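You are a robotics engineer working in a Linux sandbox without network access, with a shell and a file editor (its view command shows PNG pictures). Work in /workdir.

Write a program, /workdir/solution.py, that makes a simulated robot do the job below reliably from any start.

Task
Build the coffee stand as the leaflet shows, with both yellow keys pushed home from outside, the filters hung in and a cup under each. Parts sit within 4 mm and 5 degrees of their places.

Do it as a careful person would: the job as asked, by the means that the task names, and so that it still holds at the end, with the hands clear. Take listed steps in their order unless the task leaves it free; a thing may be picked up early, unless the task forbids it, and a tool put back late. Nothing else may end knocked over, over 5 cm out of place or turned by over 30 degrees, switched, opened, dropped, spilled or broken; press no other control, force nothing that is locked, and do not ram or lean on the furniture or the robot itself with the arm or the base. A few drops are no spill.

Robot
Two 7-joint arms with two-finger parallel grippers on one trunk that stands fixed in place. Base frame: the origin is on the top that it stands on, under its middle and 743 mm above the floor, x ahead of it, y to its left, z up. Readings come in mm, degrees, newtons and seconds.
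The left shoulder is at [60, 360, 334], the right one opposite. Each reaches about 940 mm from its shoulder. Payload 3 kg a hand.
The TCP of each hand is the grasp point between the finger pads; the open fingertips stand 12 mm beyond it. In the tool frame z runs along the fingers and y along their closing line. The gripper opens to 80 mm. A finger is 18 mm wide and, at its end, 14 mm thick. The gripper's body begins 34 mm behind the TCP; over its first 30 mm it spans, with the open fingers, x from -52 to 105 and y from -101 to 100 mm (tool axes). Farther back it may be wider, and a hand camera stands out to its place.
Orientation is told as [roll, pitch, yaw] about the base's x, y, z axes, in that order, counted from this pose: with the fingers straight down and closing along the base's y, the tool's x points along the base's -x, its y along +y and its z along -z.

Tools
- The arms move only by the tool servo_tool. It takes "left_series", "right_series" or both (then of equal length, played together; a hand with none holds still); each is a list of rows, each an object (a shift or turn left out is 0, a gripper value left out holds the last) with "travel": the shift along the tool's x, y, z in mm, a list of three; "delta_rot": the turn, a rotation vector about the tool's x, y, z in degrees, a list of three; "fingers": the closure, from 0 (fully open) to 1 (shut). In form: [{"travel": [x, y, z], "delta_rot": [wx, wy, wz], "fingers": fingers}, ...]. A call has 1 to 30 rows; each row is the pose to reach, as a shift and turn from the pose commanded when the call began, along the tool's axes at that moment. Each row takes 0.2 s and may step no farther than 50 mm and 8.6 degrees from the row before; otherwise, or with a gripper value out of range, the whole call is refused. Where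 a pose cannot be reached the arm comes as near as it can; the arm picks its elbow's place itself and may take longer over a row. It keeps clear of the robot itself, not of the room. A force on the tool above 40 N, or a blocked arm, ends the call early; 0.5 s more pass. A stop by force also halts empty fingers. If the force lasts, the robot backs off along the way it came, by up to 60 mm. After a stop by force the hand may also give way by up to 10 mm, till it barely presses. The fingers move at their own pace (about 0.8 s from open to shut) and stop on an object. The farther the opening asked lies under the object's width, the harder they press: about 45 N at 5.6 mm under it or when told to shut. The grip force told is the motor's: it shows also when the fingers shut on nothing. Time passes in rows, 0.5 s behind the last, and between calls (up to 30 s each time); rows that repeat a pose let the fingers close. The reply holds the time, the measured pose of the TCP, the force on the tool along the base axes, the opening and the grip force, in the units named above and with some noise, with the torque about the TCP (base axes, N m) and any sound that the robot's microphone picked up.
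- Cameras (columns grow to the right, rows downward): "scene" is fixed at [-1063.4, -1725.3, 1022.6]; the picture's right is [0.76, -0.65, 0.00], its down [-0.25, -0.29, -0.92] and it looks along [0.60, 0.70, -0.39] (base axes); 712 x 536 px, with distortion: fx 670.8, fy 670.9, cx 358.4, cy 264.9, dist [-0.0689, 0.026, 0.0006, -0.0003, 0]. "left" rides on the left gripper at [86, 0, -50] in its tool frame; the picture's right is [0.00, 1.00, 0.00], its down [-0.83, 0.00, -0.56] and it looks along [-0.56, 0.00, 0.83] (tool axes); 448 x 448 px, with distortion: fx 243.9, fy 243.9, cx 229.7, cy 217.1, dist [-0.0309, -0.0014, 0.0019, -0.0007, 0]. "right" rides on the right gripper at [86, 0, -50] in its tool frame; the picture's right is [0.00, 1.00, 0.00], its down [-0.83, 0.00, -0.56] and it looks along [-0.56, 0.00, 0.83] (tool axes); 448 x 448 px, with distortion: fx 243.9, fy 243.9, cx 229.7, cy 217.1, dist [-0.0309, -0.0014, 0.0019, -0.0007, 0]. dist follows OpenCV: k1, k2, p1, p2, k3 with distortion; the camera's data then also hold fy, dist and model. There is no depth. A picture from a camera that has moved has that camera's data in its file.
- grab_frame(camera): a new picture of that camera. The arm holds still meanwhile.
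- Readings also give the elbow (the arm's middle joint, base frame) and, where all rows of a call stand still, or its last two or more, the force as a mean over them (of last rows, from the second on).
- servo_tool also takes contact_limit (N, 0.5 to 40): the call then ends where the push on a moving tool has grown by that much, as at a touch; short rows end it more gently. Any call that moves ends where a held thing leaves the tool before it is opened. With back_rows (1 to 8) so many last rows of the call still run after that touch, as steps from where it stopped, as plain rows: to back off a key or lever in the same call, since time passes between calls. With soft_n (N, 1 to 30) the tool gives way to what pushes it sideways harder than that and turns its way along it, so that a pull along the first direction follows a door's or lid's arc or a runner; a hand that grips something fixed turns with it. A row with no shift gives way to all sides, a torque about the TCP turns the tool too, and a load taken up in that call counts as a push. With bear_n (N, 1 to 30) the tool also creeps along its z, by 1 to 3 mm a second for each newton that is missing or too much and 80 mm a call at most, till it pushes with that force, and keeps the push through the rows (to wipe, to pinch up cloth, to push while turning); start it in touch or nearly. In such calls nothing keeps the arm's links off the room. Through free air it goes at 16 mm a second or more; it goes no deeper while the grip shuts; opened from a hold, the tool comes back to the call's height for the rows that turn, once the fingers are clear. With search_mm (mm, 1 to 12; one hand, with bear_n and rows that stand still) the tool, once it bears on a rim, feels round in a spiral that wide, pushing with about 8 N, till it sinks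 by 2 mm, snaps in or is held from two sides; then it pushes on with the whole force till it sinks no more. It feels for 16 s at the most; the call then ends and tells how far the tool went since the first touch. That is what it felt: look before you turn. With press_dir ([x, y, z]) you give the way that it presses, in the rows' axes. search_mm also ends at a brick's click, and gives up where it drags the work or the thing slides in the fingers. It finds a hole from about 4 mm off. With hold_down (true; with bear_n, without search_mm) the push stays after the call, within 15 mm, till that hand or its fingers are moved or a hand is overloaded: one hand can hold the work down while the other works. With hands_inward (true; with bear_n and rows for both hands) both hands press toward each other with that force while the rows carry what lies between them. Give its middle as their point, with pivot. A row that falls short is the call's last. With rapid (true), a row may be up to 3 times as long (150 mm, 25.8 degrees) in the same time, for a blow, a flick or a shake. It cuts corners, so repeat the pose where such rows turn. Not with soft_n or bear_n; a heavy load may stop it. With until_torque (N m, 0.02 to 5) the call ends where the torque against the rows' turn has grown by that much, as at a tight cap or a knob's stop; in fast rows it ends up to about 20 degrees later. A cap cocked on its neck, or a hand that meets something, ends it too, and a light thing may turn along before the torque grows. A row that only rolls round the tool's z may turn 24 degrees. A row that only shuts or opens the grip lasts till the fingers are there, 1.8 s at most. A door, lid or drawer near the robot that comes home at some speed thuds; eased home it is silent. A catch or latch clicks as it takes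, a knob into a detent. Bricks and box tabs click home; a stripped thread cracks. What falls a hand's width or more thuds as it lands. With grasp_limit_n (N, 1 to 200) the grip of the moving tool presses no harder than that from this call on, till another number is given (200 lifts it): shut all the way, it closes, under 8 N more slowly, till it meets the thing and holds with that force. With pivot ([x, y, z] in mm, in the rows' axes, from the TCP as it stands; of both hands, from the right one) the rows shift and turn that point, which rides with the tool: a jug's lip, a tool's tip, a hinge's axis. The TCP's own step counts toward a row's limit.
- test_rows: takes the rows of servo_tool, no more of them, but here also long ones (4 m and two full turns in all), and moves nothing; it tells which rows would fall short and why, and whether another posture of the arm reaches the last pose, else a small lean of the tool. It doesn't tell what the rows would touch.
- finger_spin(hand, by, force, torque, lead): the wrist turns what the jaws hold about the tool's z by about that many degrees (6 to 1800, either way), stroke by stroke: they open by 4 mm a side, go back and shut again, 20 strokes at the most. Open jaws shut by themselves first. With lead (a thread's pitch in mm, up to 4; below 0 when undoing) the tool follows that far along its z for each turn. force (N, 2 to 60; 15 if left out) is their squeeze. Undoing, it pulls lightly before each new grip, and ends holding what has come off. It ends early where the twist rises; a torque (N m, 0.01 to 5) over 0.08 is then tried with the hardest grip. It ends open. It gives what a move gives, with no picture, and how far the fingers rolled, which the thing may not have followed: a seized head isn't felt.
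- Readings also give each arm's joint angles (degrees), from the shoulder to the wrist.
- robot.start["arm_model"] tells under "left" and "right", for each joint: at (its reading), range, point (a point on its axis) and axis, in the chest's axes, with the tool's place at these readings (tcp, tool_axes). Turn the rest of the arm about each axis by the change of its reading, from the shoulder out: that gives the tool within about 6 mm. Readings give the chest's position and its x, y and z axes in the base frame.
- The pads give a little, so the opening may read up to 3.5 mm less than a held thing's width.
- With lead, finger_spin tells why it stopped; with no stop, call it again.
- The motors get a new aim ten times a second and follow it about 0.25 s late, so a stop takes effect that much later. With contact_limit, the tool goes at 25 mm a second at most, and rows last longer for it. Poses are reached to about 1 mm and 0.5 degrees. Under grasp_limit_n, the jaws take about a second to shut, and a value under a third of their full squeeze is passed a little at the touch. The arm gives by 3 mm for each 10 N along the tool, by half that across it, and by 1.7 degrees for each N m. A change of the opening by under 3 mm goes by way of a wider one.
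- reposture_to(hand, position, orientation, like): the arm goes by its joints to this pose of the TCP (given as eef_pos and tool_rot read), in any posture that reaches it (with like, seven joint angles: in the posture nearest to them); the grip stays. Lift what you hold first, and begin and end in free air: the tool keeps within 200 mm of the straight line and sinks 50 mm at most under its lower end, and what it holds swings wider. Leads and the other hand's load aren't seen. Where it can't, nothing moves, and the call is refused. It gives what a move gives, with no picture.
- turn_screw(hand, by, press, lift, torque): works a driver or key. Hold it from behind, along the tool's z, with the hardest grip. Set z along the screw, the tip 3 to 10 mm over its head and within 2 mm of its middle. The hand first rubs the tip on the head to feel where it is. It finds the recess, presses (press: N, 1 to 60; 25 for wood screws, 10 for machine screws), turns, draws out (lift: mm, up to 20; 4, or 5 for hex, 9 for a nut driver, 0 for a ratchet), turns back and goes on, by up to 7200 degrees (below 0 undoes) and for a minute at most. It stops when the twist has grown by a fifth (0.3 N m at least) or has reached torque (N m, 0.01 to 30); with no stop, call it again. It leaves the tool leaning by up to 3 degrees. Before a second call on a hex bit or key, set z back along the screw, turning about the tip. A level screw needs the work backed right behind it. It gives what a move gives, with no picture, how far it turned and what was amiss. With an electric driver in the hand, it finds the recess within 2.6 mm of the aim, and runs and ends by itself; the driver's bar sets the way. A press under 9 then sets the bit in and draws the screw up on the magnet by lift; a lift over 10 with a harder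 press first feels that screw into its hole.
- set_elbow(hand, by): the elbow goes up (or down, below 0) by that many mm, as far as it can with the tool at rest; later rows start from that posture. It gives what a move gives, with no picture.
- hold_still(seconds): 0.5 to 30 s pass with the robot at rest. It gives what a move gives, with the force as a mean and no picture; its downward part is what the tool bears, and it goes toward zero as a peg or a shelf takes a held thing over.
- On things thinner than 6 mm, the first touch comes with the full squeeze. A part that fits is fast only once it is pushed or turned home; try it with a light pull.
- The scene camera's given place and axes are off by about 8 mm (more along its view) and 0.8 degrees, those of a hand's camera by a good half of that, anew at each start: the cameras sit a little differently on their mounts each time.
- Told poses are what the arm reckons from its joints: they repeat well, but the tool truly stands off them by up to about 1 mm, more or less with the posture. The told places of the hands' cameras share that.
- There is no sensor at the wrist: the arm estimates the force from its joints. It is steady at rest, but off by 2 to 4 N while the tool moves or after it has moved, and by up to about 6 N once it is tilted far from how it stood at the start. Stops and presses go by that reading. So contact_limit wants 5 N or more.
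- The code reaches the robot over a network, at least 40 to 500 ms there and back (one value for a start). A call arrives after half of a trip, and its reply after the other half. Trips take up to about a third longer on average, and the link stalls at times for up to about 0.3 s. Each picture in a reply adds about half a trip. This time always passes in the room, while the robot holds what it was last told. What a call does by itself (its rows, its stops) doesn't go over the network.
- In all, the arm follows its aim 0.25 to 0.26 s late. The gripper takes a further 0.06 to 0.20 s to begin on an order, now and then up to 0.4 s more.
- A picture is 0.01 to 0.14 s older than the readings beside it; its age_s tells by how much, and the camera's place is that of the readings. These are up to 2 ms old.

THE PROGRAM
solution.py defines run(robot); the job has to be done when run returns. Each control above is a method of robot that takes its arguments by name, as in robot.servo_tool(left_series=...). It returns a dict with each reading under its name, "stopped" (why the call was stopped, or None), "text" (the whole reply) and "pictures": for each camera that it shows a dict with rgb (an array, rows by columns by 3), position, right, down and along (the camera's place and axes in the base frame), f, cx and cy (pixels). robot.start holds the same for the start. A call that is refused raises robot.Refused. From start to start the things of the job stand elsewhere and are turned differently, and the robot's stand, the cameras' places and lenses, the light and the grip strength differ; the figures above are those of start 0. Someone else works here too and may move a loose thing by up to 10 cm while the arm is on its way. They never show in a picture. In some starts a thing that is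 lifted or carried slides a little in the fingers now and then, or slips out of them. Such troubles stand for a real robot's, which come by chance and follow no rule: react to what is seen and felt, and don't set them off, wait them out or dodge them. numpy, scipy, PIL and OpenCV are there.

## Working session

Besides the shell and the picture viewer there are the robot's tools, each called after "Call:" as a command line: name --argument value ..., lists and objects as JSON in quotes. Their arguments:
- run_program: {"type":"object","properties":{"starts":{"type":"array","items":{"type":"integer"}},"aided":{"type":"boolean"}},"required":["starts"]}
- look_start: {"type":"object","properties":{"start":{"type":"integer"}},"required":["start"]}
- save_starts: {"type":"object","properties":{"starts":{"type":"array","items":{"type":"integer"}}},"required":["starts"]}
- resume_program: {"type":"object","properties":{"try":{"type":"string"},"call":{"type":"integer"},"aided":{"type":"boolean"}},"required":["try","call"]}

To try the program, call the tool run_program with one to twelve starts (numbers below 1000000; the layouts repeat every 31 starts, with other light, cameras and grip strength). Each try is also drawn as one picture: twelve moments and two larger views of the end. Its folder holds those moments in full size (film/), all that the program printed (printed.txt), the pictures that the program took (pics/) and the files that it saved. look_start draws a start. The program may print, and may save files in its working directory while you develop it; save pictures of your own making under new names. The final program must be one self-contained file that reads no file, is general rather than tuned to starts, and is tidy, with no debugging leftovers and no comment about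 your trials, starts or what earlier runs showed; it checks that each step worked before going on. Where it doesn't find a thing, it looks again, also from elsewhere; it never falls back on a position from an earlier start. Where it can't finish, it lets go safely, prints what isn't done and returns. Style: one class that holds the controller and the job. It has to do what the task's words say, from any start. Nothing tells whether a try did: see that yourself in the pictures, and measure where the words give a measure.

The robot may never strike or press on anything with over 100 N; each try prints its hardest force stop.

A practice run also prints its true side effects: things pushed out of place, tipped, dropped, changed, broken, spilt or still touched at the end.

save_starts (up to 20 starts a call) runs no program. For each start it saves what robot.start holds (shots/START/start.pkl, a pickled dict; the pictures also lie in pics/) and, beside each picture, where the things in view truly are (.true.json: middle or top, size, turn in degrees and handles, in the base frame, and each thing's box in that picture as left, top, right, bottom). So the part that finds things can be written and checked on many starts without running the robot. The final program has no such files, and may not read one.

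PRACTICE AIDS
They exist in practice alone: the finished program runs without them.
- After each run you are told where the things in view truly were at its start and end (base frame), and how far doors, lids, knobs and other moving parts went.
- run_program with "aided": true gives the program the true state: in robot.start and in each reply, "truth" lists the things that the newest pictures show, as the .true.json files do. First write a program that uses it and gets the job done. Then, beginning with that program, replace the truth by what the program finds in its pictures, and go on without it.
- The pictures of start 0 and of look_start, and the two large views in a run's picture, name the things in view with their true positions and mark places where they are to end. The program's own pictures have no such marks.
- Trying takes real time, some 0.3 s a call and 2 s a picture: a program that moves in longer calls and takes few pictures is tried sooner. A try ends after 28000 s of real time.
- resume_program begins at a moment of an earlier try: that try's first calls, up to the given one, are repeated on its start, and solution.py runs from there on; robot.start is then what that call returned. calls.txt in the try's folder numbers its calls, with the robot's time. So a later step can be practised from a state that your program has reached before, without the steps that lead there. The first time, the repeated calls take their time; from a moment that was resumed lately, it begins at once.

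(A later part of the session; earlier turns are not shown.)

Call:
run_program --starts '[112,113,114,115,116,117,118,119,120,121,122,123]'

```text
start 112: the program ran to its end; ended at 1231 s after 614 calls; force stops 0; side effects: none; picture: runs/024_start112/film.png
truly, at the start (base frame, mm): coffee stand base middle [249.0, -88.0, 15.0], turned -79.0 degrees; filter board middle [347.0, 161.0, 7.0], turned 3.0 degrees; tenon key middle [385.0, 14.0, 11.0], turned 75.0 degrees; enamel cup middle [473.0, -55.0, 29.0], turned -83.0 degrees; cloth filter middle [392.0, -558.0, 17.0], turned 14.0 degrees; painted upright middle [304.0, -352.0, 7.0], turned 54.0 degrees; tenon key middle [488.0, 42.0, 11.0], turned 132.0 degrees; enamel cup middle [436.0, -203.0, 29.0], turned -33.0 degrees; cloth filter middle [417.0, -380.0, 17.0], turned -137.0 degrees; leaflet middle [639.0, -100.0, 133.0], turned -90.0 degrees; filter drying rack middle [302.0, -462.0, 50.0], turned -89.0 degrees
truly, at the end (base frame, mm): coffee stand base middle [345.0, -64.0, 15.0], turned -90.0 degrees; filter board middle [346.0, -64.0, 207.0], turned 90.0 degrees; painted upright middle [345.0, 61.0, 124.0], turned 90.0 degrees; tenon key middle [345.0, 61.0, 225.0], turned 90.0 degrees; enamel cup middle [334.0, -12.0, 56.0], turned -178.0 degrees; cloth filter middle [313.0, -13.0, 179.0], turned -179.0 degrees; painted upright middle [346.0, -189.0, 124.0], turned 90.0 degrees; tenon key middle [346.0, -189.0, 225.0], turned -90.0 degrees; enamel cup middle [334.0, -116.0, 56.0], turned 180.0 degrees; cloth filter middle [314.0, -116.0, 179.0], turned 180.0 degrees
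The coffee stand is built.

start 113: the program ran to its end; ended at 1625 s after 933 calls; force stops 0; side effects: none; picture: runs/024_start113/film.png
truly, at the start (base frame, mm): coffee stand base middle [266.0, -183.0, 15.0], turned -90.0 degrees; filter board middle [372.0, 57.0, 7.0], turned 1.0 degrees; painted upright middle [221.0, 168.0, 7.0], turned -6.0 degrees; tenon key middle [514.0, -48.0, 11.0], turned -77.0 degrees; enamel cup middle [417.0, -126.0, 29.0], turned 10.0 degrees; cloth filter middle [361.0, -581.0, 17.0], turned -24.0 degrees; painted upright middle [321.0, -396.0, 7.0], turned 1.0 degrees; tenon key middle [161.0, -430.0, 11.0], turned 7.0 degrees; enamel cup middle [442.0, -230.0, 29.0], turned -73.0 degrees; cloth filter middle [425.0, -358.0, 17.0], turned 170.0 degrees; filter drying rack middle [319.0, -506.0, 50.0], turned -89.0 degrees; leaflet middle [641.0, -179.0, 133.0], turned -90.0 degrees
truly, at the end (base frame, mm): coffee stand base middle [337.0, -39.0, 15.0], turned -90.0 degrees; filter board middle [338.0, -39.0, 207.0], turned 90.0 degrees; painted upright middle [338.0, 86.0, 124.0], turned 90.0 degrees; tenon key middle [337.0, -164.0, 225.0], turned -90.0 degrees; enamel cup middle [326.0, 13.0, 56.0], turned 179.0 degrees; cloth filter middle [306.0, -91.0, 179.0], turned 179.0 degrees; painted upright middle [337.0, -164.0, 124.0], turned -90.0 degrees; tenon key middle [338.0, 86.0, 225.0], turned 90.0 degrees; enamel cup middle [326.0, -90.0, 56.0], turned 180.0 degrees; cloth filter middle [305.0, 13.0, 179.0], turned 180.0 degrees
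The coffee stand is built.

start 114: the program ran to its end; ended at 1068 s after 587 calls; force stops 1, the hardest at 40 N; side effects: none; picture: runs/024_start114/film.png
truly, at the start (base frame, mm): coffee stand base middle [274.0, -193.0, 15.0], turned -96.0 degrees; filter board middle [325.0, 61.0, 7.0], turned -2.0 degrees; painted upright middle [294.0, 204.0, 7.0], turned -2.0 degrees; tenon key middle [422.0, -156.0, 11.0], turned -30.0 degrees; enamel cup middle [450.0, -78.0, 29.0], turned 94.0 degrees; cloth filter middle [86.0, -635.0, 17.0], turned 151.0 degrees; painted upright middle [258.0, -406.0, 7.0], turned 1.0 degrees; tenon key middle [426.0, -406.0, 11.0], turned 82.0 degrees; enamel cup middle [454.0, -303.0, 29.0], turned 161.0 degrees; cloth filter middle [337.0, -687.0, 17.0], turned 52.0 degrees; leaflet middle [637.0, -178.0, 133.0], turned -93.0 degrees; filter drying rack middle [253.0, -578.0, 50.0], turned -101.0 degrees
truly, at the end (base frame, mm): coffee stand base middle [322.0, -14.0, 15.0], turned -90.0 degrees; filter board middle [322.0, -14.0, 207.0], turned 90.0 degrees; painted upright middle [322.0, 111.0, 124.0], turned 90.0 degrees; tenon key middle [322.0, 111.0, 225.0], turned 90.0 degrees; enamel cup middle [310.0, -65.0, 56.0], turned 178.0 degrees; cloth filter middle [292.0, -67.0, 179.0], turned -180.0 degrees; painted upright middle [322.0, -139.0, 124.0], turned -90.0 degrees; tenon key middle [322.0, -139.0, 225.0], turned -90.0 degrees; enamel cup middle [311.0, 38.0, 56.0], turned -179.0 degrees; cloth filter middle [290.0, 38.0, 179.0], turned 180.0 degrees
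The coffee stand is built.

start 115: the program ran to its end; ended at 1230 s after 603 calls; force stops 0; side effects: none; picture: runs/024_start115/film.png
truly, at the start (base frame, mm): coffee stand base middle [225.0, -187.0, 15.0], turned -85.0 degrees; filter board middle [367.0, 60.0, 7.0], turned 1.0 degrees; painted upright middle [316.0, 205.0, 7.0], turned -27.0 degrees; tenon key middle [507.0, -117.0, 11.0], turned 112.0 degrees; enamel cup middle [430.0, -140.0, 29.0], turned -73.0 degrees; cloth filter middle [164.0, -643.0, 54.0], turned 132.0 degrees; painted upright middle [258.0, -419.0, 7.0], turned -16.0 degrees; tenon key middle [474.0, -239.0, 11.0], turned 66.0 degrees; enamel cup middle [384.0, -287.0, 29.0], turned 57.0 degrees; cloth filter middle [398.0, -399.0, 27.0], turned -34.0 degrees; leaflet middle [644.0, -237.0, 133.0], turned -91.0 degrees; filter drying rack middle [205.0, -557.0, 50.0], turned -96.0 degrees
truly, at the end (base frame, mm): coffee stand base middle [321.0, -20.0, 15.0], turned -87.0 degrees; filter board middle [322.0, -20.0, 207.0], turned -87.0 degrees; painted upright middle [316.0, 105.0, 124.0], turned 93.0 degrees; tenon key middle [316.0, 105.0, 225.0], turned 93.0 degrees; enamel cup middle [309.0, 33.0, 56.0], turned -177.0 degrees; cloth filter middle [288.0, 31.0, 179.0], turned -177.0 degrees; painted upright middle [327.0, -144.0, 124.0], turned -87.0 degrees; tenon key middle [327.0, -144.0, 225.0], turned -87.0 degrees; enamel cup middle [312.0, -71.0, 56.0], turned -177.0 degrees; cloth filter middle [292.0, -72.0, 179.0], turned -174.0 degrees
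The coffee stand is built.

start 116: the program ran to its end; ended at 1228 s after 705 calls; force stops 0; side effects: none; picture: runs/024_start116/film.png
truly, at the start (base frame, mm): coffee stand base middle [228.0, -45.0, 15.0], turned -64.0 degrees; filter board middle [321.0, 201.0, 7.0], turned -1.0 degrees; painted upright middle [312.0, 316.0, 7.0], turned -5.0 degrees; tenon key middle [444.0, 73.0, 11.0], turned 31.0 degrees; enamel cup middle [453.0, -5.0, 29.0], turned 95.0 degrees; cloth filter middle [226.0, -454.0, 65.0], turned -87.0 degrees; painted upright middle [303.0, -294.0, 7.0], turned -1.0 degrees; tenon key middle [503.0, -303.0, 11.0], turned 80.0 degrees; enamel cup middle [412.0, -197.0, 29.0], turned 103.0 degrees; cloth filter middle [329.0, -447.0, 65.0], turned -87.0 degrees; filter drying rack middle [276.0, -419.0, 50.0], turned -87.0 degrees; leaflet middle [637.0, -63.0, 133.0], turned -89.0 degrees
truly, at the end (base frame, mm): coffee stand base middle [324.0, -22.0, 15.0], turned -87.0 degrees; filter board middle [324.0, -22.0, 207.0], turned 93.0 degrees; painted upright middle [318.0, 103.0, 124.0], turned 93.0 degrees; tenon key middle [329.0, -147.0, 225.0], turned -87.0 degrees; enamel cup middle [309.0, 29.0, 56.0], turned -177.0 degrees; cloth filter middle [294.0, -76.0, 179.0], turned -178.0 degrees; painted upright middle [329.0, -146.0, 124.0], turned -87.0 degrees; tenon key middle [318.0, 103.0, 225.0], turned 93.0 degrees; enamel cup middle [314.0, -75.0, 56.0], turned -179.0 degrees; cloth filter middle [291.0, 28.0, 179.0], turned -178.0 degrees
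The coffee stand is built.

start 117: the program ran to its end; ended at 1115 s after 641 calls; force stops 1, the hardest at 40 N; side effects: none; picture: runs/024_start117/film.png
truly, at the start (base frame, mm): coffee stand base middle [262.0, -108.0, 15.0], turned -88.0 degrees; filter board middle [234.0, 136.0, 7.0], turned -172.0 degrees; painted upright middle [311.0, 263.0, 7.0], turned 8.0 degrees; tenon key middle [372.0, -7.0, 11.0], turned -45.0 degrees; enamel cup middle [468.0, -3.0, 29.0], turned -137.0 degrees; cloth filter middle [214.0, -502.0, 17.0], turned -52.0 degrees; painted upright middle [270.0, -325.0, 7.0], turned 7.0 degrees; tenon key middle [511.0, -277.0, 11.0], turned 76.0 degrees; enamel cup middle [425.0, -144.0, 29.0], turned -154.0 degrees; cloth filter middle [532.0, -479.0, 17.0], turned 55.0 degrees; leaflet middle [639.0, -100.0, 133.0], turned -90.0 degrees; filter drying rack middle [351.0, -440.0, 50.0], turned -87.0 degrees
truly, at the end (base frame, mm): coffee stand base middle [344.0, -72.0, 15.0], turned -89.0 degrees; filter board middle [344.0, -72.0, 207.0], turned 91.0 degrees; painted upright middle [341.0, 53.0, 124.0], turned 91.0 degrees; tenon key middle [345.0, -197.0, 225.0], turned -89.0 degrees; enamel cup middle [332.0, -22.0, 56.0], turned -178.0 degrees; cloth filter middle [312.0, -21.0, 179.0], turned -179.0 degrees; painted upright middle [346.0, -197.0, 124.0], turned -89.0 degrees; tenon key middle [341.0, 53.0, 225.0], turned 91.0 degrees; enamel cup middle [334.0, -124.0, 56.0], turned 180.0 degrees; cloth filter middle [314.0, -126.0, 179.0], turned -179.0 degrees
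The coffee stand is built.

start 118: the program ran to its end; ended at 1367 s after 820 calls; force stops 0; side effects: none; picture: runs/024_start118/film.png
truly, at the start (base frame, mm): coffee stand base middle [283.0, -47.0, 15.0], turned -93.0 degrees; filter board middle [320.0, 190.0, 7.0], turned -3.0 degrees; painted upright middle [242.0, 329.0, 7.0], turned -17.0 degrees; tenon key middle [504.0, 15.0, 11.0], turned -71.0 degrees; enamel cup middle [436.0, 6.0, 29.0], turned 98.0 degrees; cloth filter middle [235.0, -450.0, 17.0], turned 114.0 degrees; painted upright middle [226.0, -263.0, 7.0], turned -3.0 degrees; tenon key middle [437.0, -233.0, 11.0], turned 28.0 degrees; enamel cup middle [440.0, -163.0, 29.0], turned 176.0 degrees; cloth filter middle [519.0, -477.0, 17.0], turned -37.0 degrees; leaflet middle [639.0, -50.0, 133.0], turned -90.0 degrees; filter drying rack middle [375.0, -378.0, 50.0], turned -96.0 degrees
truly, at the end (base frame, mm): coffee stand base middle [330.0, -36.0, 15.0], turned -90.0 degrees; filter board middle [330.0, -36.0, 207.0], turned 90.0 degrees; painted upright middle [330.0, -161.0, 124.0], turned -90.0 degrees; tenon key middle [329.0, 89.0, 225.0], turned 90.0 degrees; enamel cup middle [319.0, -88.0, 56.0], turned 179.0 degrees; cloth filter middle [299.0, 15.0, 179.0], turned -180.0 degrees; painted upright middle [330.0, 89.0, 124.0], turned 90.0 degrees; tenon key middle [330.0, -161.0, 225.0], turned -90.0 degrees; enamel cup middle [319.0, 15.0, 56.0], turned -178.0 degrees; cloth filter middle [295.0, -91.0, 179.0], turned -177.0 degrees
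The coffee stand is built.

start 119: the program ran to its end; ended at 925 s after 517 calls; force stops 0; side effects: none; picture: runs/024_start119/film.png
truly, at the start (base frame, mm): coffee stand base middle [225.0, -162.0, 15.0], turned 87.0 degrees; filter board middle [354.0, 92.0, 7.0], turned -1.0 degrees; painted upright middle [343.0, 225.0, 7.0], turned 4.0 degrees; tenon key middle [344.0, -236.0, 11.0], turned -36.0 degrees; enamel cup middle [394.0, -91.0, 29.0], turned -118.0 degrees; cloth filter middle [172.0, -516.0, 65.0], turned -115.0 degrees; painted upright middle [324.0, -365.0, 7.0], turned 0.0 degrees; tenon key middle [454.0, -5.0, 11.0], turned -26.0 degrees; enamel cup middle [463.0, -208.0, 29.0], turned -110.0 degrees; cloth filter middle [266.0, -560.0, 65.0], turned -115.0 degrees; leaflet middle [645.0, -153.0, 133.0], turned -91.0 degrees
truly, at the end (base frame, mm): coffee stand base middle [346.0, -66.0, 15.0], turned 90.0 degrees; filter board middle [347.0, -66.0, 207.0], turned 90.0 degrees; painted upright middle [346.0, 58.0, 124.0], turned -90.0 degrees; tenon key middle [346.0, 58.0, 225.0], turned 90.0 degrees; enamel cup middle [335.0, -16.0, 56.0], turned -179.0 degrees; cloth filter middle [314.0, -118.0, 179.0], turned 180.0 degrees; painted upright middle [346.0, -191.0, 124.0], turned -90.0 degrees; tenon key middle [346.0, -192.0, 225.0], turned -90.0 degrees; enamel cup middle [335.0, -119.0, 56.0], turned -175.0 degrees; cloth filter middle [315.0, -15.0, 179.0], turned 180.0 degrees
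The coffee stand is built.

start 120: the program ran to its end; ended at 1585 s after 840 calls; force stops 0; side effects: none; picture: runs/024_start120/film.png
truly, at the start (base frame, mm): coffee stand base middle [227.0, -109.0, 15.0], turned -77.0 degrees; filter board middle [307.0, 130.0, 7.0], turned 3.0 degrees; painted upright middle [259.0, 281.0, 7.0], turned 18.0 degrees; tenon key middle [469.0, -18.0, 11.0], turned 48.0 degrees; enamel cup middle [457.0, -106.0, 29.0], turned 140.0 degrees; cloth filter middle [224.0, -525.0, 17.0], turned 158.0 degrees; painted upright middle [342.0, -328.0, 7.0], turned 25.0 degrees; tenon key middle [381.0, -136.0, 11.0], turned 95.0 degrees; enamel cup middle [441.0, -236.0, 29.0], turned 77.0 degrees; cloth filter middle [420.0, -352.0, 31.0], turned -166.0 degrees; filter drying rack middle [333.0, -438.0, 50.0], turned -93.0 degrees; leaflet middle [644.0, -107.0, 133.0], turned -90.0 degrees
truly, at the end (base frame, mm): coffee stand base middle [360.0, -108.0, 15.0], turned -90.0 degrees; filter board middle [361.0, -109.0, 207.0], turned -90.0 degrees; painted upright middle [361.0, 17.0, 124.0], turned 90.0 degrees; tenon key middle [359.0, -234.0, 225.0], turned -90.0 degrees; enamel cup middle [347.0, -161.0, 56.0], turned 179.0 degrees; cloth filter middle [328.0, -161.0, 179.0], turned 180.0 degrees; painted upright middle [359.0, -233.0, 124.0], turned -90.0 degrees; tenon key middle [361.0, 17.0, 225.0], turned 90.0 degrees; enamel cup middle [349.0, -56.0, 56.0], turned 180.0 degrees; cloth filter middle [328.0, -56.0, 179.0], turned 179.0 degrees
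The coffee stand is built.

start 121: the program ran to its end; ended at 1493 s after 717 calls; force stops 1, the hardest at 40 N; side effects: none; picture: runs/024_start121/film.png
truly, at the start (base frame, mm): coffee stand base middle [258.0, -46.0, 15.0], turned -90.0 degrees; filter board middle [232.0, 204.0, 7.0], turned 2.0 degrees; painted upright middle [242.0, 353.0, 7.0], turned -15.0 degrees; tenon key middle [375.0, 7.0, 11.0], turned -78.0 degrees; enamel cup middle [463.0, 97.0, 29.0], turned -69.0 degrees; cloth filter middle [187.0, -313.0, 56.0], turned -58.0 degrees; painted upright middle [317.0, -310.0, 7.0], turned 10.0 degrees; tenon key middle [435.0, -230.0, 11.0], turned -132.0 degrees; enamel cup middle [460.0, -25.0, 29.0], turned -57.0 degrees; cloth filter middle [468.0, -522.0, 17.0], turned 17.0 degrees; leaflet middle [639.0, -50.0, 133.0], turned -90.0 degrees; filter drying rack middle [300.0, -418.0, 50.0], turned -97.0 degrees
truly, at the end (base frame, mm): coffee stand base middle [339.0, -45.0, 15.0], turned -90.0 degrees; filter board middle [339.0, -45.0, 207.0], turned -90.0 degrees; painted upright middle [339.0, 80.0, 124.0], turned 90.0 degrees; tenon key middle [338.0, -170.0, 225.0], turned -90.0 degrees; enamel cup middle [326.0, -98.0, 56.0], turned -178.0 degrees; cloth filter middle [308.0, 8.0, 179.0], turned 180.0 degrees; painted upright middle [338.0, -170.0, 124.0], turned -90.0 degrees; tenon key middle [339.0, 80.0, 225.0], turned 90.0 degrees; enamel cup middle [327.0, 7.0, 56.0], turned 180.0 degrees; cloth filter middle [308.0, -97.0, 179.0], turned -180.0 degrees
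The coffee stand is built.

start 122: the program ran to its end; ended at 1167 s after 689 calls; force stops 1, the hardest at 40 N; side effects: none; picture: runs/024_start122/film.png
truly, at the start (base frame, mm): coffee stand base middle [288.0, -183.0, 15.0], turned -92.0 degrees; filter board middle [358.0, 48.0, 7.0], turned 1.0 degrees; painted upright middle [285.0, 204.0, 7.0], turned -23.0 degrees; tenon key middle [498.0, -128.0, 11.0], turned 33.0 degrees; enamel cup middle [421.0, -113.0, 29.0], turned -96.0 degrees; cloth filter middle [143.0, -579.0, 62.0], turned 147.0 degrees; painted upright middle [273.0, -395.0, 7.0], turned -5.0 degrees; tenon key middle [443.0, -498.0, 11.0], turned -101.0 degrees; enamel cup middle [423.0, -222.0, 29.0], turned 107.0 degrees; cloth filter middle [324.0, -546.0, 65.0], turned -85.0 degrees; leaflet middle [639.0, -200.0, 133.0], turned -90.0 degrees; filter drying rack middle [269.0, -518.0, 50.0], turned -85.0 degrees
truly, at the end (base frame, mm): coffee stand base middle [337.0, -39.0, 15.0], turned -90.0 degrees; filter board middle [337.0, -39.0, 207.0], turned -90.0 degrees; painted upright middle [337.0, 86.0, 124.0], turned -90.0 degrees; tenon key middle [337.0, -164.0, 225.0], turned -90.0 degrees; enamel cup middle [327.0, 12.0, 56.0], turned -179.0 degrees; cloth filter middle [305.0, -90.0, 179.0], turned 180.0 degrees; painted upright middle [337.0, -164.0, 124.0], turned -90.0 degrees; tenon key middle [337.0, 86.0, 225.0], turned 90.0 degrees; enamel cup middle [327.0, -90.0, 56.0], turned 179.0 degrees; cloth filter middle [306.0, 11.0, 179.0], turned 180.0 degrees
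The coffee stand is built.

start 123: the program ran to its end; ended at 799 s after 479 calls; force stops 1, the hardest at 40 N; side effects: none; picture: runs/024_start123/film.png
truly, at the start (base frame, mm): coffee stand base middle [223.0, -202.0, 15.0], turned -95.0 degrees; filter board middle [307.0, 37.0, 7.0], turned 0.0 degrees; painted upright middle [274.0, 208.0, 7.0], turned 5.0 degrees; tenon key middle [364.0, -118.0, 11.0], turned 142.0 degrees; enamel cup middle [480.0, -131.0, 29.0], turned 32.0 degrees; cloth filter middle [140.0, -589.0, 65.0], turned -103.0 degrees; painted upright middle [262.0, -411.0, 7.0], turned -4.0 degrees; tenon key middle [441.0, -461.0, 11.0], turned 144.0 degrees; enamel cup middle [451.0, -332.0, 29.0], turned -117.0 degrees; cloth filter middle [242.0, -613.0, 65.0], turned -103.0 degrees; leaflet middle [639.0, -200.0, 133.0], turned -90.0 degrees
truly, at the end (base frame, mm): coffee stand base middle [344.0, -61.0, 15.0], turned -90.0 degrees; filter board middle [345.0, -61.0, 207.0], turned -90.0 degrees; painted upright middle [344.0, 64.0, 124.0], turned 90.0 degrees; tenon key middle [345.0, 64.0, 225.0], turned 90.0 degrees; enamel cup middle [333.0, -112.0, 56.0], turned -179.0 degrees; cloth filter middle [314.0, -114.0, 179.0], turned -180.0 degrees; painted upright middle [345.0, -186.0, 124.0], turned -90.0 degrees; tenon key middle [344.0, -186.0, 225.0], turned -90.0 degrees; enamel cup middle [334.0, -10.0, 56.0], turned -178.0 degrees; cloth filter middle [313.0, -9.0, 179.0], turned 180.0 degrees
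The coffee stand is built.
```

```bash
cd /workdir; cat lg2.sh; cat lg.sh; grep -n "sits filter\|MOVE filter\|set filter\|seek filter" runs/024_start118/log.txt | cut -c1-170; echo; grep -n "cup" runs/024_start119/log.txt | cut -c1-200
```

```text
bash lg.sh $1 | awk '{k=$0; sub(/^\[[^]]*\]/,"",k); if(k!=p) print; p=k}' | grep -v "stock\|in-hand search\|seek base True" | awk '/SETBACK no way/{n++; if(n>2) next} /seek/{if(n>2) next} {print}' | sed 's/ [0-9]*s\]/]/; s/None False/rest/; s/  */ /g' | cut -c1-${2:-100}
# bash lg.sh RUN [from to] : digest of a log; with from/to all lines of those calls
f=runs/$1/log.txt
if [ -n "$2" ]; then grep -v "TEXT stops so" $f | awk -v a=$2 -v b=$3 '{n=substr($1,2)+0} n>=a&&n<=b' | sed 's/ r[0-9]*\]/]/; s/stopped in row.*TOUCH.*/TOUCH/' | cut -c1-${4:-170}
else grep -E "MOVE|SETBACK|seek|!!|replan|look around|Error|stock" $f | sed 's/ r[0-9]*\]/]/' | cut -c1-130; fi
152:[125 218s r466] MOVE filter right to None False [ 462.5 -622.7   37.5] cost 21.7 w 13.5
183:[151 285s r561] set filter False [3.8 1.6]
196:[161 297s r587] seek filter True [ 450.5 -582.5   18.4] [-0.3 -0.9  0.3] 0.75 False
720:[550 955s r1487] MOVE filter right to -1 True [330.6 -88.4 214. ] cost 1.7 w 13.5
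764:[583 1007s r1549] sits filter True 3.6 0.3
765:[583 1007s r1549] set filter False [3.7 0.3]
778:[592 1019s r1564] sits filter True 2.6 1.7
779:[592 1019s r1564] seek filter True [297.7 -88.5 178.6] [ 0. -0.  1.] 0.71 True
780:[592 1019s r1567] MOVE filter right to None False [ 463.8 -635.3   37.5] cost 12.4 w 5
806:[613 1052s r1605] set filter True [5.5 5.6]
808:[613 1052s r1610] MOVE filter right to 1 False [330.2  15.6 214. ] cost 7.0 w 13.5
821:[622 1068s r1631] MOVE filter right to 1 False [330.2  15.6 214. ] cost 5.5 w 13.5
912:[690 1159s r1784] set filter False [32.7 37.2]
929:[704 1180s r1807] seek filter True [517.7 288.9  17.7] [-0.4 -0.9  0.3] 0.84 False
930:[704 1180s r1812] MOVE filter left to 1 False [330.2  15.6 214. ] cost 4.7 w 13.5
967:[732 1220s r1856] sits filter True 0.9 2.2
968:[732 1220s r1856] set filter True [0. 0.]
970:[732 1220s r1858] MOVE filter right to 1 True [330.2  15.6 214. ] cost 0.6 w 13.5
1010:[763 1269s r1909] sits filter True 1.3 1.4
1011:[763 1269s r1909] set filter True [0. 0.]
1092:[817 1358s r2000] sits filter True 2.0 1.1
1101:[817 1358s r2000] sits filter True 3.2 3.4

37:[35 47s r137] stock [('base', array([ 226., -162.,   15.]), 0.85), ('board', array([355.,  91.,   7.]), 0.85), ('rack', array([ 227., -506.,   50.]), 0.54), ('leaflet', array([ 651., -151.,  131.])
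75:[63 114s r286] MOVE cup right to None False [391.1 320.    0. ] cost 6.7 w 55.5
81:[68 132s r313] confirm cup 0.25 270 [14.   0.5]
91:[75 141s r330] confirm cup 0.07 441 [0.2 0.1]
92:[75 141s r332] seek cup True [361.8  -9.1  28.9] [-0. -0.  1.] 0.76 False
122:[97 183s r415] MOVE cup right to None False [ 493.3 -497.8    0. ] cost 5.5 w 55.5
129:[103 202s r443] confirm cup 0.83 277 [0.2 0.5]
138:[111 215s r473] confirm cup 0.67 325 [1.6 0.9]
147:[117 227s r499] confirm cup 0.84 276 [0.5 0.7]
148:[117 227s r499] set cup True [0.5 0.7]
284:[213 393s r828] MOVE cup right to 1 True [346.1 -14.4  27. ] cost 0.4 w 55.5
292:[220 408s r849] confirm cup 0.79 274 [0.5 0.3]
304:[231 429s r893] confirm cup 0.87 285 [1.4 1. ]
309:[234 432s r901] confirm cup 0.83 285 [0.2 0.5]
319:[240 439s r916] confirm cup 0.85 267 [1.2 1. ]
320:[240 439s r916] sits cup True 1.3 1.0
321:[240 439s r916] set cup True [0.8 0.1]
323:[240 439s r920] MOVE cup right to None False [ 432.9 -596.6    0. ] cost 5.6 w 55.5
328:[244 448s r934] confirm cup 0.82 248 [0.1 0.3]
337:[252 461s r964] confirm cup 0.84 276 [1.5 1.3]
345:[258 472s r985] confirm cup 0.81 250 [0.6 1.1]
346:[258 472s r985] set cup True [0.6 1.1]
348:[258 472s r986] MOVE cup right to -1 True [ 346.2 -118.4   27. ] cost 1.3 w 55.5
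355:[264 484s r1006] confirm cup 0.86 245 [2.4 5.3]
365:[273 498s r1033] confirm cup 0.72 223 [1.8 1. ]
370:[276 501s r1038] confirm cup 0.76 222 [0.  0.1]
380:[282 508s r1046] confirm cup 0.79 236 [2.2 0.8]
381:[282 508s r1046] sits cup True 2.2 0.8
382:[282 508s r1046] set cup True [0.4 0.2]
706:[515 917s r1493] confirm cup 0.52 39 [0.4 5.3]
707:[515 917s r1493] sits cup True 1.0 5.3
727:[515 917s r1495] confirm cup 0.49 34 [1.3 1.1]
728:[515 917s r1495] sits cup True 1.4 1.1
```

```bash
cd /workdir; for s in 112 113 114 115 116 117 118 119 120 121 122 123; do echo "== $s"; grep -n "SETBACK\|!!\|STOP\|stopped" runs/024_start$s/log.txt | grep -v "contact\|touch" | cut -c1-210; done
```

```text
== 112
230:[183 382s r762] !! in-hand search 0.54 [16.3  5. ]
236:[186 386s r774] !! in-hand search 0.5 [0.6 0.4]
251:[195 418s r834] SETBACK holding the upright does not go home
255:[197 419s r839] !! in-hand search 0.9 [34.8 12.7]
437:[320 641s r1144] !! in-hand search 0.7 [0.1 0.2]
== 113
172:[141 267s r580] SETBACK the fingers did not find what they were to hold
192:[156 304s r646] !! stopped left [ 28.9   5.2   8.5 107.  -20.8  50.6 -60.8] [ 76.6  44.3  -6.6  92.7 -40.   37.  -82.8]
196:[159 307s r651] !! stopped left [ 22.4  -5.4   4.  106.3 -27.   46.6 -79.2] [ 76.6  44.3  -6.6  92.7 -40.   37.  -82.8]
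201:[163 313s r661] !! stopped left [ 67.6  27.3  -5.8 111.6 -45.9  32.  -85.9] [ 76.6  44.3  -6.6  92.7 -40.   37.  -82.8]
204:[165 315s r663] !! stopped left [ 66.6  23.1  -1.8 110.7 -52.8  37.4 -76.1] [ 76.6  44.3  -6.6  92.7 -40.   37.  -82.8]
205:[165 315s r663] SETBACK no free way for the left arm
439:[344 626s r1163] !! in-hand search 0.94 [10.3  0.3]
513:[394 704s r1253] SETBACK the cup slipped out of the fingers
662:[503 891s r1476] !! in-hand search 0.62 [2.2 0.8]
668:[506 894s r1482] !! in-hand search 0.66 [0.3 0.1]
810:[610 1074s r1706] !! in-hand search 0.33 [0. 0.]
935:[701 1232s r1899] SETBACK holding the filter has slid in the fingers
1055:[788 1378s r2065] SETBACK the filter slipped out of the fingers
== 114
123:[101 186s r381]   servo l  [ 274.  -192.9   38.5] F [-0.2 -1.1  0. ] op 53.1 stopped in row 1 (left hand): the force on the tool passed its limit at 40 N (the readings are from after the 
163:[134 252s r504] !! in-hand search 0.81 [0.4 0.1]
192:[155 292s r582] !! in-hand search 0.95 [35.3 13. ]
445:[328 586s r1039] !! in-hand search 0.54 [0. 0.]
451:[331 589s r1044] !! in-hand search 0.53 [0. 0.]
== 115
50:[45 104s r217] SETBACK the hand met something on its way in
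229:[178 384s r723] !! in-hand search 0.82 [1.  0.2]
527:[389 802s r1232] SETBACK the hand met something on its way in
739:[547 1107s r1570] !! stopped right [  30.2   71.3 -141.9  150.8   33.2  114.4 -109.1] [  33.3   72.8 -123.3  166.5   50.3  100.  -111.4]
743:[550 1112s r1574] !! stopped right [  27.8   54.9 -128.5  131.9   42.8  113.2  -95.8] [  33.3   72.8 -123.3  166.5   50.3  100.  -111.4]
748:[554 1120s r1580] !! stopped right [  36.5   17.8 -121.2  144.6   42.6  110.   -99.6] [  33.3   72.8 -123.3  166.5   50.3  100.  -111.4]
753:[558 1128s r1587] !! stopped right [  39.1   32.7 -119.9  121.4   51.7  111.9 -116.1] [  33.3   72.8 -123.3  166.5   50.3  100.  -111.4]
== 116
370:[280 483s r975] SETBACK the fingers did not find what they were to hold
404:[310 541s r1032] SETBACK the board slipped out of the fingers
430:[332 575s r1065] SETBACK the board slipped out of the fingers
460:[358 618s r1105] SETBACK the board slipped out of the fingers
505:[396 687s r1175] !! in-hand search 0.62 [3.5 0.4]
== 117
136:[111 198s r411]   servo l  [ 264.8 -109.4   39.5] F [-0.3  1.7 -0.7] op 51.6 stopped in row 1 (left hand): the force on the tool passed its limit at 40 N (the readings are from after the 
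628:[463 807s r1318] SETBACK holding the filter does not go in
643:[472 815s r1331] SETBACK holding the filter does not go in
658:[481 822s r1343] SETBACK holding the filter does not go in
== 118
52:[49 87s r208] SETBACK the key slipped out of the fingers
134:[113 203s r411] !! stopped left [ 66.6  20.1  -2.1 122.1  -7.5  39.8  48.7] [ 89.3  34.  -11.8 109.1 -22.9  35.1  95.7]
137:[115 205s r414] !! stopped left [ 81.5  21.  -14.7 126.8 -28.9  27.3  90.6] [ 89.3  34.  -11.8 109.1 -22.9  35.1  95.7]
145:[122 215s r429] !! stopped left [ 89.1   1.5 -24.  137.3 -20.1  28.  102.5] [ 89.3  34.  -11.8 109.1 -22.9  35.1  95.7]
149:[125 218s r434] !! stopped left [110.1  -5.6 -59.4 137.1 -16.1  57.8  83.6] [ 89.3  34.  -11.8 109.1 -22.9  35.1  95.7]
150:[125 218s r434] SETBACK no free way for the left arm
241:[198 393s r780] !! stopped right [-11.7 -13.2  46.2 160.  -49.   13.6 -53.4] [ -32.9   42.5   64.7  160.1 -122.5    4.4 -146.1]
272:[223 439s r859] SETBACK the upright slipped out of the fingers
350:[283 542s r1012] SETBACK the upright slipped out of the fingers
644:[496 871s r1382] SETBACK the key slipped out of the fingers
899:[681 1143s r1761] SETBACK holding the filter does not go in
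== 119
64:[57 103s r253] !! in-hand search 0.7 [2.1 1.8]
139:[111 215s r474] !! in-hand search 0.8 [1.5 0.6]
== 120
141:[114 229s r512] SETBACK the fingers did not find what they were to hold
198:[160 320s r673] SETBACK the base slipped out of the fingers
227:[183 361s r737] SETBACK the base slipped out of the fingers
417:[322 631s r1149] SETBACK the cup slipped out of the fingers
481:[370 717s r1242] SETBACK the cup slipped out of the fingers
514:[396 766s r1297] !! in-hand search 0.66 [1.3 1.1]
546:[418 799s r1330] SETBACK the board slipped out of the fingers
== 121
83:[70 158s r357] !! in-hand search 0.5 [0. 0.]
109:[89 202s r433] SETBACK the fingers did not find what they were to hold
184:[150 335s r663]   servo r  [351.2 -68.8  40. ] F [-1.  -1.6  2.4] op 41.8 stopped in row 1 (right hand): the force on the tool passed its limit at 40 N (the readings are from after the
294:[239 519s r980] !! in-hand search 0.94 [72.6 24.3]
295:[239 519s r980] SETBACK holding the upright has slid in the fingers
301:[244 533s r993] SETBACK a thing could not be set down where it should be
== 122
51:[48 85s r201] SETBACK the board slipped out of the fingers
82:[70 122s r280] !! in-hand search 0.71 [8.  2.2]
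158:[126 224s r477]   servo l  [ 287.1 -183.9   39.9] F [ 0.1  0.4 -0.6] op 48.9 stopped in row 1 (left hand): the force on the tool passed its limit at 40 N (the readings are from after the 
315:[251 434s r893] !! in-hand search 0.94 [7.3 1.6]
427:[326 555s r1088] !! in-hand search 0.67 [7.6 2.3]
748:[554 930s r1530] SETBACK the filter slipped out of the fingers
== 123
102:[84 157s r351]   servo l  [ 223.2 -202.1   40.2] F [ 0.7 -1.3  1.2] op 41.8 stopped in row 1 (left hand): the force on the tool passed its limit at 40 N (the readings are from after the 
109:[92 168s r367] SETBACK the base slipped out of the fingers
138:[116 213s r453] SETBACK the base slipped out of the fingers
172:[142 255s r535] !! in-hand search 0.95 [24.4 10.1]
411:[305 506s r982] !! in-hand search 0.54 [0. 0.]
```

```bash
cd /workdir; bash lg.sh 024_start113 150 166 260; echo; bash lg.sh 024_start115 543 560 260; echo; bash lg.sh 024_start118 108 126 260
```

```text
[150 292s]   repos r dq=1 [ 383.  -580.1  320.4] F [ 0.2 -0.6 -0.6] op 79.8 
[151 295s]   repos r dq=1 [  95.4 -763.6  460. ] F [-0.8  0.4 -0.1] op 79.8 
[152 296s]   servo l  [ 95.2 763.4 459.2] F [-0.4 -0.5  2.4] op 30.4 
[153 299s]   repos l dq=2 [393.9 639.4 524.7] F [-0.4  0.6  2.9] op 30.4 
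[154 301s]   repos l dq=0 [511.6 310.1 596. ] F [-0.9  0.5  3.9] op 30.4 
[155 304s]   repos l dq=6 [596.3  -0.5 406.3] F [ 0.9 -1.1  1.6] op 30.4 
[156 304s]   reposture_to left REFUSED it found no way there; nothing moved [ 29.   5.   8. 107. -21.  51. -61.] [ 77.  44.  -7.  93. -40.  37. -83.] [ 336. -308.   95.]
[156 304s] !! stopped left [ 28.9   5.2   8.5 107.  -20.8  50.6 -60.8] [ 76.6  44.3  -6.6  92.7 -40.   37.  -82.8]
[157 305s]   repos l dq=9 [587.  -21.  516.5] F [-1.4  0.   0.8] op 30.4 
[158 307s]   repos l dq=6 [644.3 114.6 546.9] F [0.4 0.3 1.3] op 30.4 
[159 307s]   reposture_to left REFUSED it found no way there; nothing moved [ 22.  -5.   4. 106. -27.  47. -79.] [ 77.  44.  -7.  93. -40.  37. -83.] [ 336. -308.   95.]
[159 307s] !! stopped left [ 22.4  -5.4   4.  106.3 -27.   46.6 -79.2] [ 76.6  44.3  -6.6  92.7 -40.   37.  -82.8]
[160 309s]   repos l dq=0 [483.8  12.  661.3] F [-1.1 -0.6  1.2] op 30.4 
[161 310s]   repos l dq=2 [462.1 -61.2 613.2] F [-0.1  0.2  0. ] op 30.4 
[162 313s]   repos l dq=2 [ 394.6 -210.9  161.4] F [-0.5 -0.6  2.2] op 30.4 
[163 313s]   reposture_to left REFUSED it found no way there; nothing moved [ 68.  27.  -6. 112. -46.  32. -86.] [ 77.  44.  -7.  93. -40.  37. -83.] [ 336. -308.   95.]
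[163 313s] !! stopped left [ 67.6  27.3  -5.8 111.6 -45.9  32.  -85.9] [ 76.6  44.3  -6.6  92.7 -40.   37.  -82.8]
[164 315s]   repos l dq=1 [ 384.5 -225.4  211.5] F [-0.7  0.3 -0.3] op 30.4 
[165 315s]   reposture_to left REFUSED it found no way there; nothing moved [ 67.  23.  -2. 111. -53.  37. -76.] [ 77.  44.  -7.  93. -40.  37. -83.] [ 336. -308.   95.]
[165 315s] !! stopped left [ 66.6  23.1  -1.8 110.7 -52.8  37.4 -76.1] [ 76.6  44.3  -6.6  92.7 -40.   37.  -82.8]
[165 315s] SETBACK no free way for the left arm
[165 315s] CHECKPOINT 165
[165 315s] MOVE filter right to None False [ 501.  -720.5   37.5] cost 10.2 w 13.5
[166 325s]   repos l dq=0 [658.8 264.8 322.3] F [ 0.8 -0.6  4. ] op 30.4 

[543 1100s]   repos r dq=3 [ 237.8 -576.5  229. ] F [-0.1 -1.1  1.6] op 80.0 
[544 1102s]   repos r dq=1 [ 129.7 -563.3  177.9] F [ 1.3 -1.4  1. ] op 80.0 
[545 1104s]   repos r dq=2 [  63.8 -581.5  241.2] F [-0.5 -1.   0.2] op 80.0 
[546 1107s]   repos r dq=2 [  91.8 -578.5  371.3] F [ 0.3 -1.   1.5] op 80.0 
[547 1107s]   reposture_to right REFUSED it found no way there; nothing moved [  30.   71. -142.  151.   33.  114. -109.] [  33.   73. -123.  166.   50.  100. -111.] [  91. -578.  231.]
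[547 1107s] !! stopped right [  30.2   71.3 -141.9  150.8   33.2  114.4 -109.1] [  33.3   72.8 -123.3  166.5   50.3  100.  -111.4]
[548 1110s]   repos r dq=1 [ 175.4 -716.5  586.5] F [0.5 0.  0.7] op 80.0 
[549 1112s]   repos r dq=2 [ 179.2 -681.3  394.9] F [ 0.2 -0.2  0.9] op 80.0 
[550 1112s]   reposture_to right REFUSED it found no way there; nothing moved [  28.   55. -128.  132.   43.  113.  -96.] [  33.   73. -123.  166.   50.  100. -111.] [  91. -578.  231.]
[550 1112s] !! stopped right [  27.8   54.9 -128.5  131.9   42.8  113.2  -95.8] [  33.3   72.8 -123.3  166.5   50.3  100.  -111.4]
[551 1115s]   repos r dq=4 [ 204.5 -677.9  366.6] F [-0.9 -1.5  2.2] op 80.0 
[552 1118s]   repos r dq=4 [ 245.1 -662.2  308.2] F [-2.1 -1.3  2. ] op 80.0 
[553 1120s]   repos r dq=2 [ 220.7 -598.6  280.8] F [ 2.  -0.4  1.7] op 80.0 
[554 1120s]   reposture_to right REFUSED it found no way there; nothing moved [  36.   18. -121.  145.   43.  110. -100.] [  33.   73. -123.  166.   50.  100. -111.] [  91. -578.  231.]
[554 1120s] !! stopped right [  36.5   17.8 -121.2  144.6   42.6  110.   -99.6] [  33.3   72.8 -123.3  166.5   50.3  100.  -111.4]
[555 1123s]   repos r dq=4 [ 312.4 -714.2  469.3] F [-1.5 -1.8  0.9] op 80.0 
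[556 1125s]   repos r dq=6 [ 331.3 -731.6  682. ] F [-0.2 -0.2  1.8] op 80.0 
[557 1128s]   repos r dq=1 [ 327.6 -685.4  409.8] F [ 0.1 -0.8  0.9] op 80.0 
[558 1128s]   reposture_to right REFUSED it found no way there; nothing moved [  39.   33. -120.  121.   52.  112. -116.] [  33.   73. -123.  166.   50.  100. -111.] [  91. -578.  231.]
[558 1128s] !! stopped right [  39.1   32.7 -119.9  121.4   51.7  111.9 -116.1] [  33.3   72.8 -123.3  166.5   50.3  100.  -111.4]
[559 1131s]   repos r dq=1 [ 221.4 -662.5  233.3] F [ 1.2 -1.   2.5] op 80.0 
[560 1133s]   repos r dq=2 [ 172.1 -650.8  240.7] F [-0.3 -1.9  1.9] op 80.0 

[108 191s]   repos l dq=2 [351.5  77.  196.5] F [ 0.6 -0.3  0.4] op 80.0 
[109 191s]   look l
[109 191s] confirm base 0.94 510 [0.6 0.1]
[109 191s] seek base True [330.4 -36.4  15. ] [0. 0. 1.] 0.94 False
[109 191s] MOVE upright left to None False [ 91.3 100.    7. ] cost 11.5 w 50
[110 200s]   servo l  [351.6  77.  196.4] F [ 0.7  0.9 -0.8] op 73.7 
[111 201s]   repos l dq=2 [350.6 -30.4 173.4] F [0.9 2.  0.1] op 73.7 
[112 203s]   repos l dq=3 [ 312.6 -148.   139.7] F [1.5 2.5 0.9] op 73.7 
[113 203s]   reposture_to left REFUSED it found no way there; nothing moved [ 67.  20.  -2. 122.  -7.  40.  49.] [ 89.  34. -12. 109. -23.  35.  96.] [ 221. -263.  101.]
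[113 203s] !! stopped left [ 66.6  20.1  -2.1 122.1  -7.5  39.8  48.7] [ 89.3  34.  -11.8 109.1 -22.9  35.1  95.7]
[114 205s]   repos l dq=1 [ 302.3 -161.2  129. ] F [ 0.6  1.5 -0.7] op 73.7 
[115 205s]   reposture_to left REFUSED it found no way there; nothing moved [ 82.  21. -15. 127. -29.  27.  91.] [ 89.  34. -12. 109. -23.  35.  96.] [ 221. -263.  101.]
[115 205s] !! stopped left [ 81.5  21.  -14.7 126.8 -28.9  27.3  90.6] [ 89.3  34.  -11.8 109.1 -22.9  35.1  95.7]
[116 207s]   repos l dq=5 [ 381.4 -123.8  453.4] F [-0.3  2.7 -1.7] op 73.7 
[117 209s]   repos l dq=1 [ 278.5 -157.3  451.2] F [ 1.4  3.6 -1.4] op 73.7 
[118 210s]   repos l dq=2 [ 329.8 -151.3  492.5] F [ 0.5  2.3 -2.2] op 73.7 
[119 211s]   repos l dq=5 [207.8 -73.3 418.8] F [ 0.9  2.5 -0.4] op 73.7 
[120 213s]   repos l dq=4 [261.   11.2 261.1] F [-0.1  1.   0.6] op 73.7 
[121 215s]   repos l dq=2 [ 293.6 -126.8  233.8] F [ 0.   1.8 -0.3] op 73.7 
[122 215s]   reposture_to left REFUSED it found no way there; nothing moved [ 89.   2. -24. 137. -20.  28. 102.] [ 89.  34. -12. 109. -23.  35.  96.] [ 221. -263.  101.]
[122 215s] !! stopped left [ 89.1   1.5 -24.  137.3 -20.1  28.  102.5] [ 89.3  34.  -11.8 109.1 -22.9  35.1  95.7]
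[123 216s]   repos l dq=5 [ 258.6 -151.1  360.2] F [ 0.5  1.6 -1.6] op 73.7 
[124 218s]   repos l dq=6 [362.2  31.2 225. ] F [ 0.8 -0.9  0.6] op 73.7 
[125 218s]   reposture_to left REFUSED it found no way there; nothing moved [110.  -6. -59. 137. -16.  58.  84.] [ 89.  34. -12. 109. -23.  35.  96.] [ 221. -263.  101.]
[125 218s] !! stopped left [110.1  -5.6 -59.4 137.1 -16.1  57.8  83.6] [ 89.3  34.  -11.8 109.1 -22.9  35.1  95.7]
[125 218s] SETBACK no free way for the left arm
[125 218s] CHECKPOINT 125
[125 218s] MOVE filter right to None False [ 462.5 -622.7   37.5] cost 21.7 w 13.5
[126 248s]   repos l dq=3 [493.  249.3 274.3] F [-0.3 -1.3 -0.6] op 73.7 
```

```bash
cd /workdir; bash lg.sh 024_start114 96 106 200; echo; bash lg.sh 024_start121 146 154 200; echo; bash lg.sh 024_start123 80 93 200; grep -n "def base_grasps" -A22 src/15_grasps.py
```

```text
[96 175s]   repos l dq=3 [595.4 196.3 258.5] F [-0.2  0.   0.3] op 59.8 
[97 178s]   repos l dq=1 [ 274.3 -194.   129.8] F [ 1.9  0.2 -0.3] op 59.8 
[98 178s]   look l
[98 178s] confirm base 0.69 218 [1.5 0.1]
[99 180s]   servo l  [ 273.3 -191.9   79.8] F [-0.3 -0.3 -0.8] op 59.8 
[100 185s]   servo l contac=7 [ 273.9 -192.6   38.6] F [-2.   1.1  3.9] op 60.0 
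[101 186s]   servo l  [ 274.  -192.9   38.5] F [-0.2 -1.1  0. ] op 53.1 stopped in row 1 (left hand): the force on the tool passed its limit at 40 N (the readings are from after the 
[102 188s]   servo l  [ 273.9 -193.    38.5] F [-0.4 -0.3 -0.4] op 41.9 
[103 189s]   servo l  [ 273.2 -192.3   43.7] F [ 0.3 -0.8 -9.7] op 41.9 
[104 195s]   servo l  [ 297.6 -103.8   52.9] F [ -0.4  -1.  -12.4] op 41.9 
[105 200s]   servo l  [321.7 -14.2  48.9] F [  1.2  -0.8 -10.6] op 41.9 
[106 202s]   servo l contac=12 [321.7 -13.2  39.1] F [ 0.  -0.8 -8.6] op 41.9 

[146 326s]   repos r dq=9 [351.1 -68.3 129.7] F [-0.7 -0.8 -0.4] op 60.0 
[147 326s]   look r
[147 326s] confirm base 0.66 219 [0.4 0.1]
[148 328s]   servo r  [351.2 -69.3  79.9] F [-0.2  0.2 -0.9] op 60.0 
[149 334s]   servo r contac=7 [351.3 -68.9  39. ] F [-1.8 -3.6  5. ] op 59.7 
[150 335s]   servo r  [351.2 -68.8  40. ] F [-1.  -1.6  2.4] op 41.8 stopped in row 1 (right hand): the force on the tool passed its limit at 40 N (the readings are from after the
[151 337s]   servo r  [351.2 -68.7  39.1] F [-0.7  1.7 -1.5] op 41.8 
[152 339s]   servo r  [351.3 -68.4  49. ] F [  0.9   2.  -11.2] op 41.8 
[153 341s]   servo r  [339.2 -45.   48.3] F [  0.3   1.2 -12.4] op 41.8 
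[154 343s]   servo r contac=12 [339.1 -44.9  39.2] F [-1.4  0.6 -8.2] op 41.8 

[80 150s]   repos l dq=1 [ 223.9 -202.3  130.1] F [-0.3  0.1  0.6] op 59.8 
[81 150s]   look l
[81 150s] confirm base 0.91 218 [0.7 0.1]
[82 151s]   servo l  [ 224.5 -202.4   79.3] F [-1.7 -0.5  0.8] op 59.8 
[83 156s]   servo l contac=7 [ 223.4 -203.1   40.1] F [ 0.2 -0.2  1.7] op 59.8 TOUCH
[84 157s]   servo l  [ 223.2 -202.1   40.2] F [ 0.7 -1.3  1.2] op 41.8 stopped in row 1 (left hand): the force on the tool passed its limit at 40 N (the readings are from after the 
[85 159s]   servo l  [ 223.2 -202.1   40.2] F [ 0.5 -1.   1. ] op 41.8 
[86 160s]   servo l  [ 223.2 -201.8   45. ] F [  1.   -0.7 -12.5] op 41.8 
[89 164s]   servo l  [ 227.6 -200.3   55.3] F [-0.5  0.3  0.8] op 42.0 
[90 165s]   servo l  [ 227.6 -200.2   55.3] F [-0.5  0.2  0.9] op 60.0 
[91 167s]   servo l  [ 227.9 -199.1   80.5] F [-1.3 -0.3 -0.2] op 60.0 
[92 168s]   servo l  [ 226.8 -198.8  145.2] F [-2.1 -0.3  1.1] op 60.0 
[92 168s] SETBACK the base slipped out of the fingers
[92 168s] CHECKPOINT 92
[93 170s]   servo l  [ 226.8 -198.6  145.4] F [-1.7  0.1  1.2] op 80.0 
```

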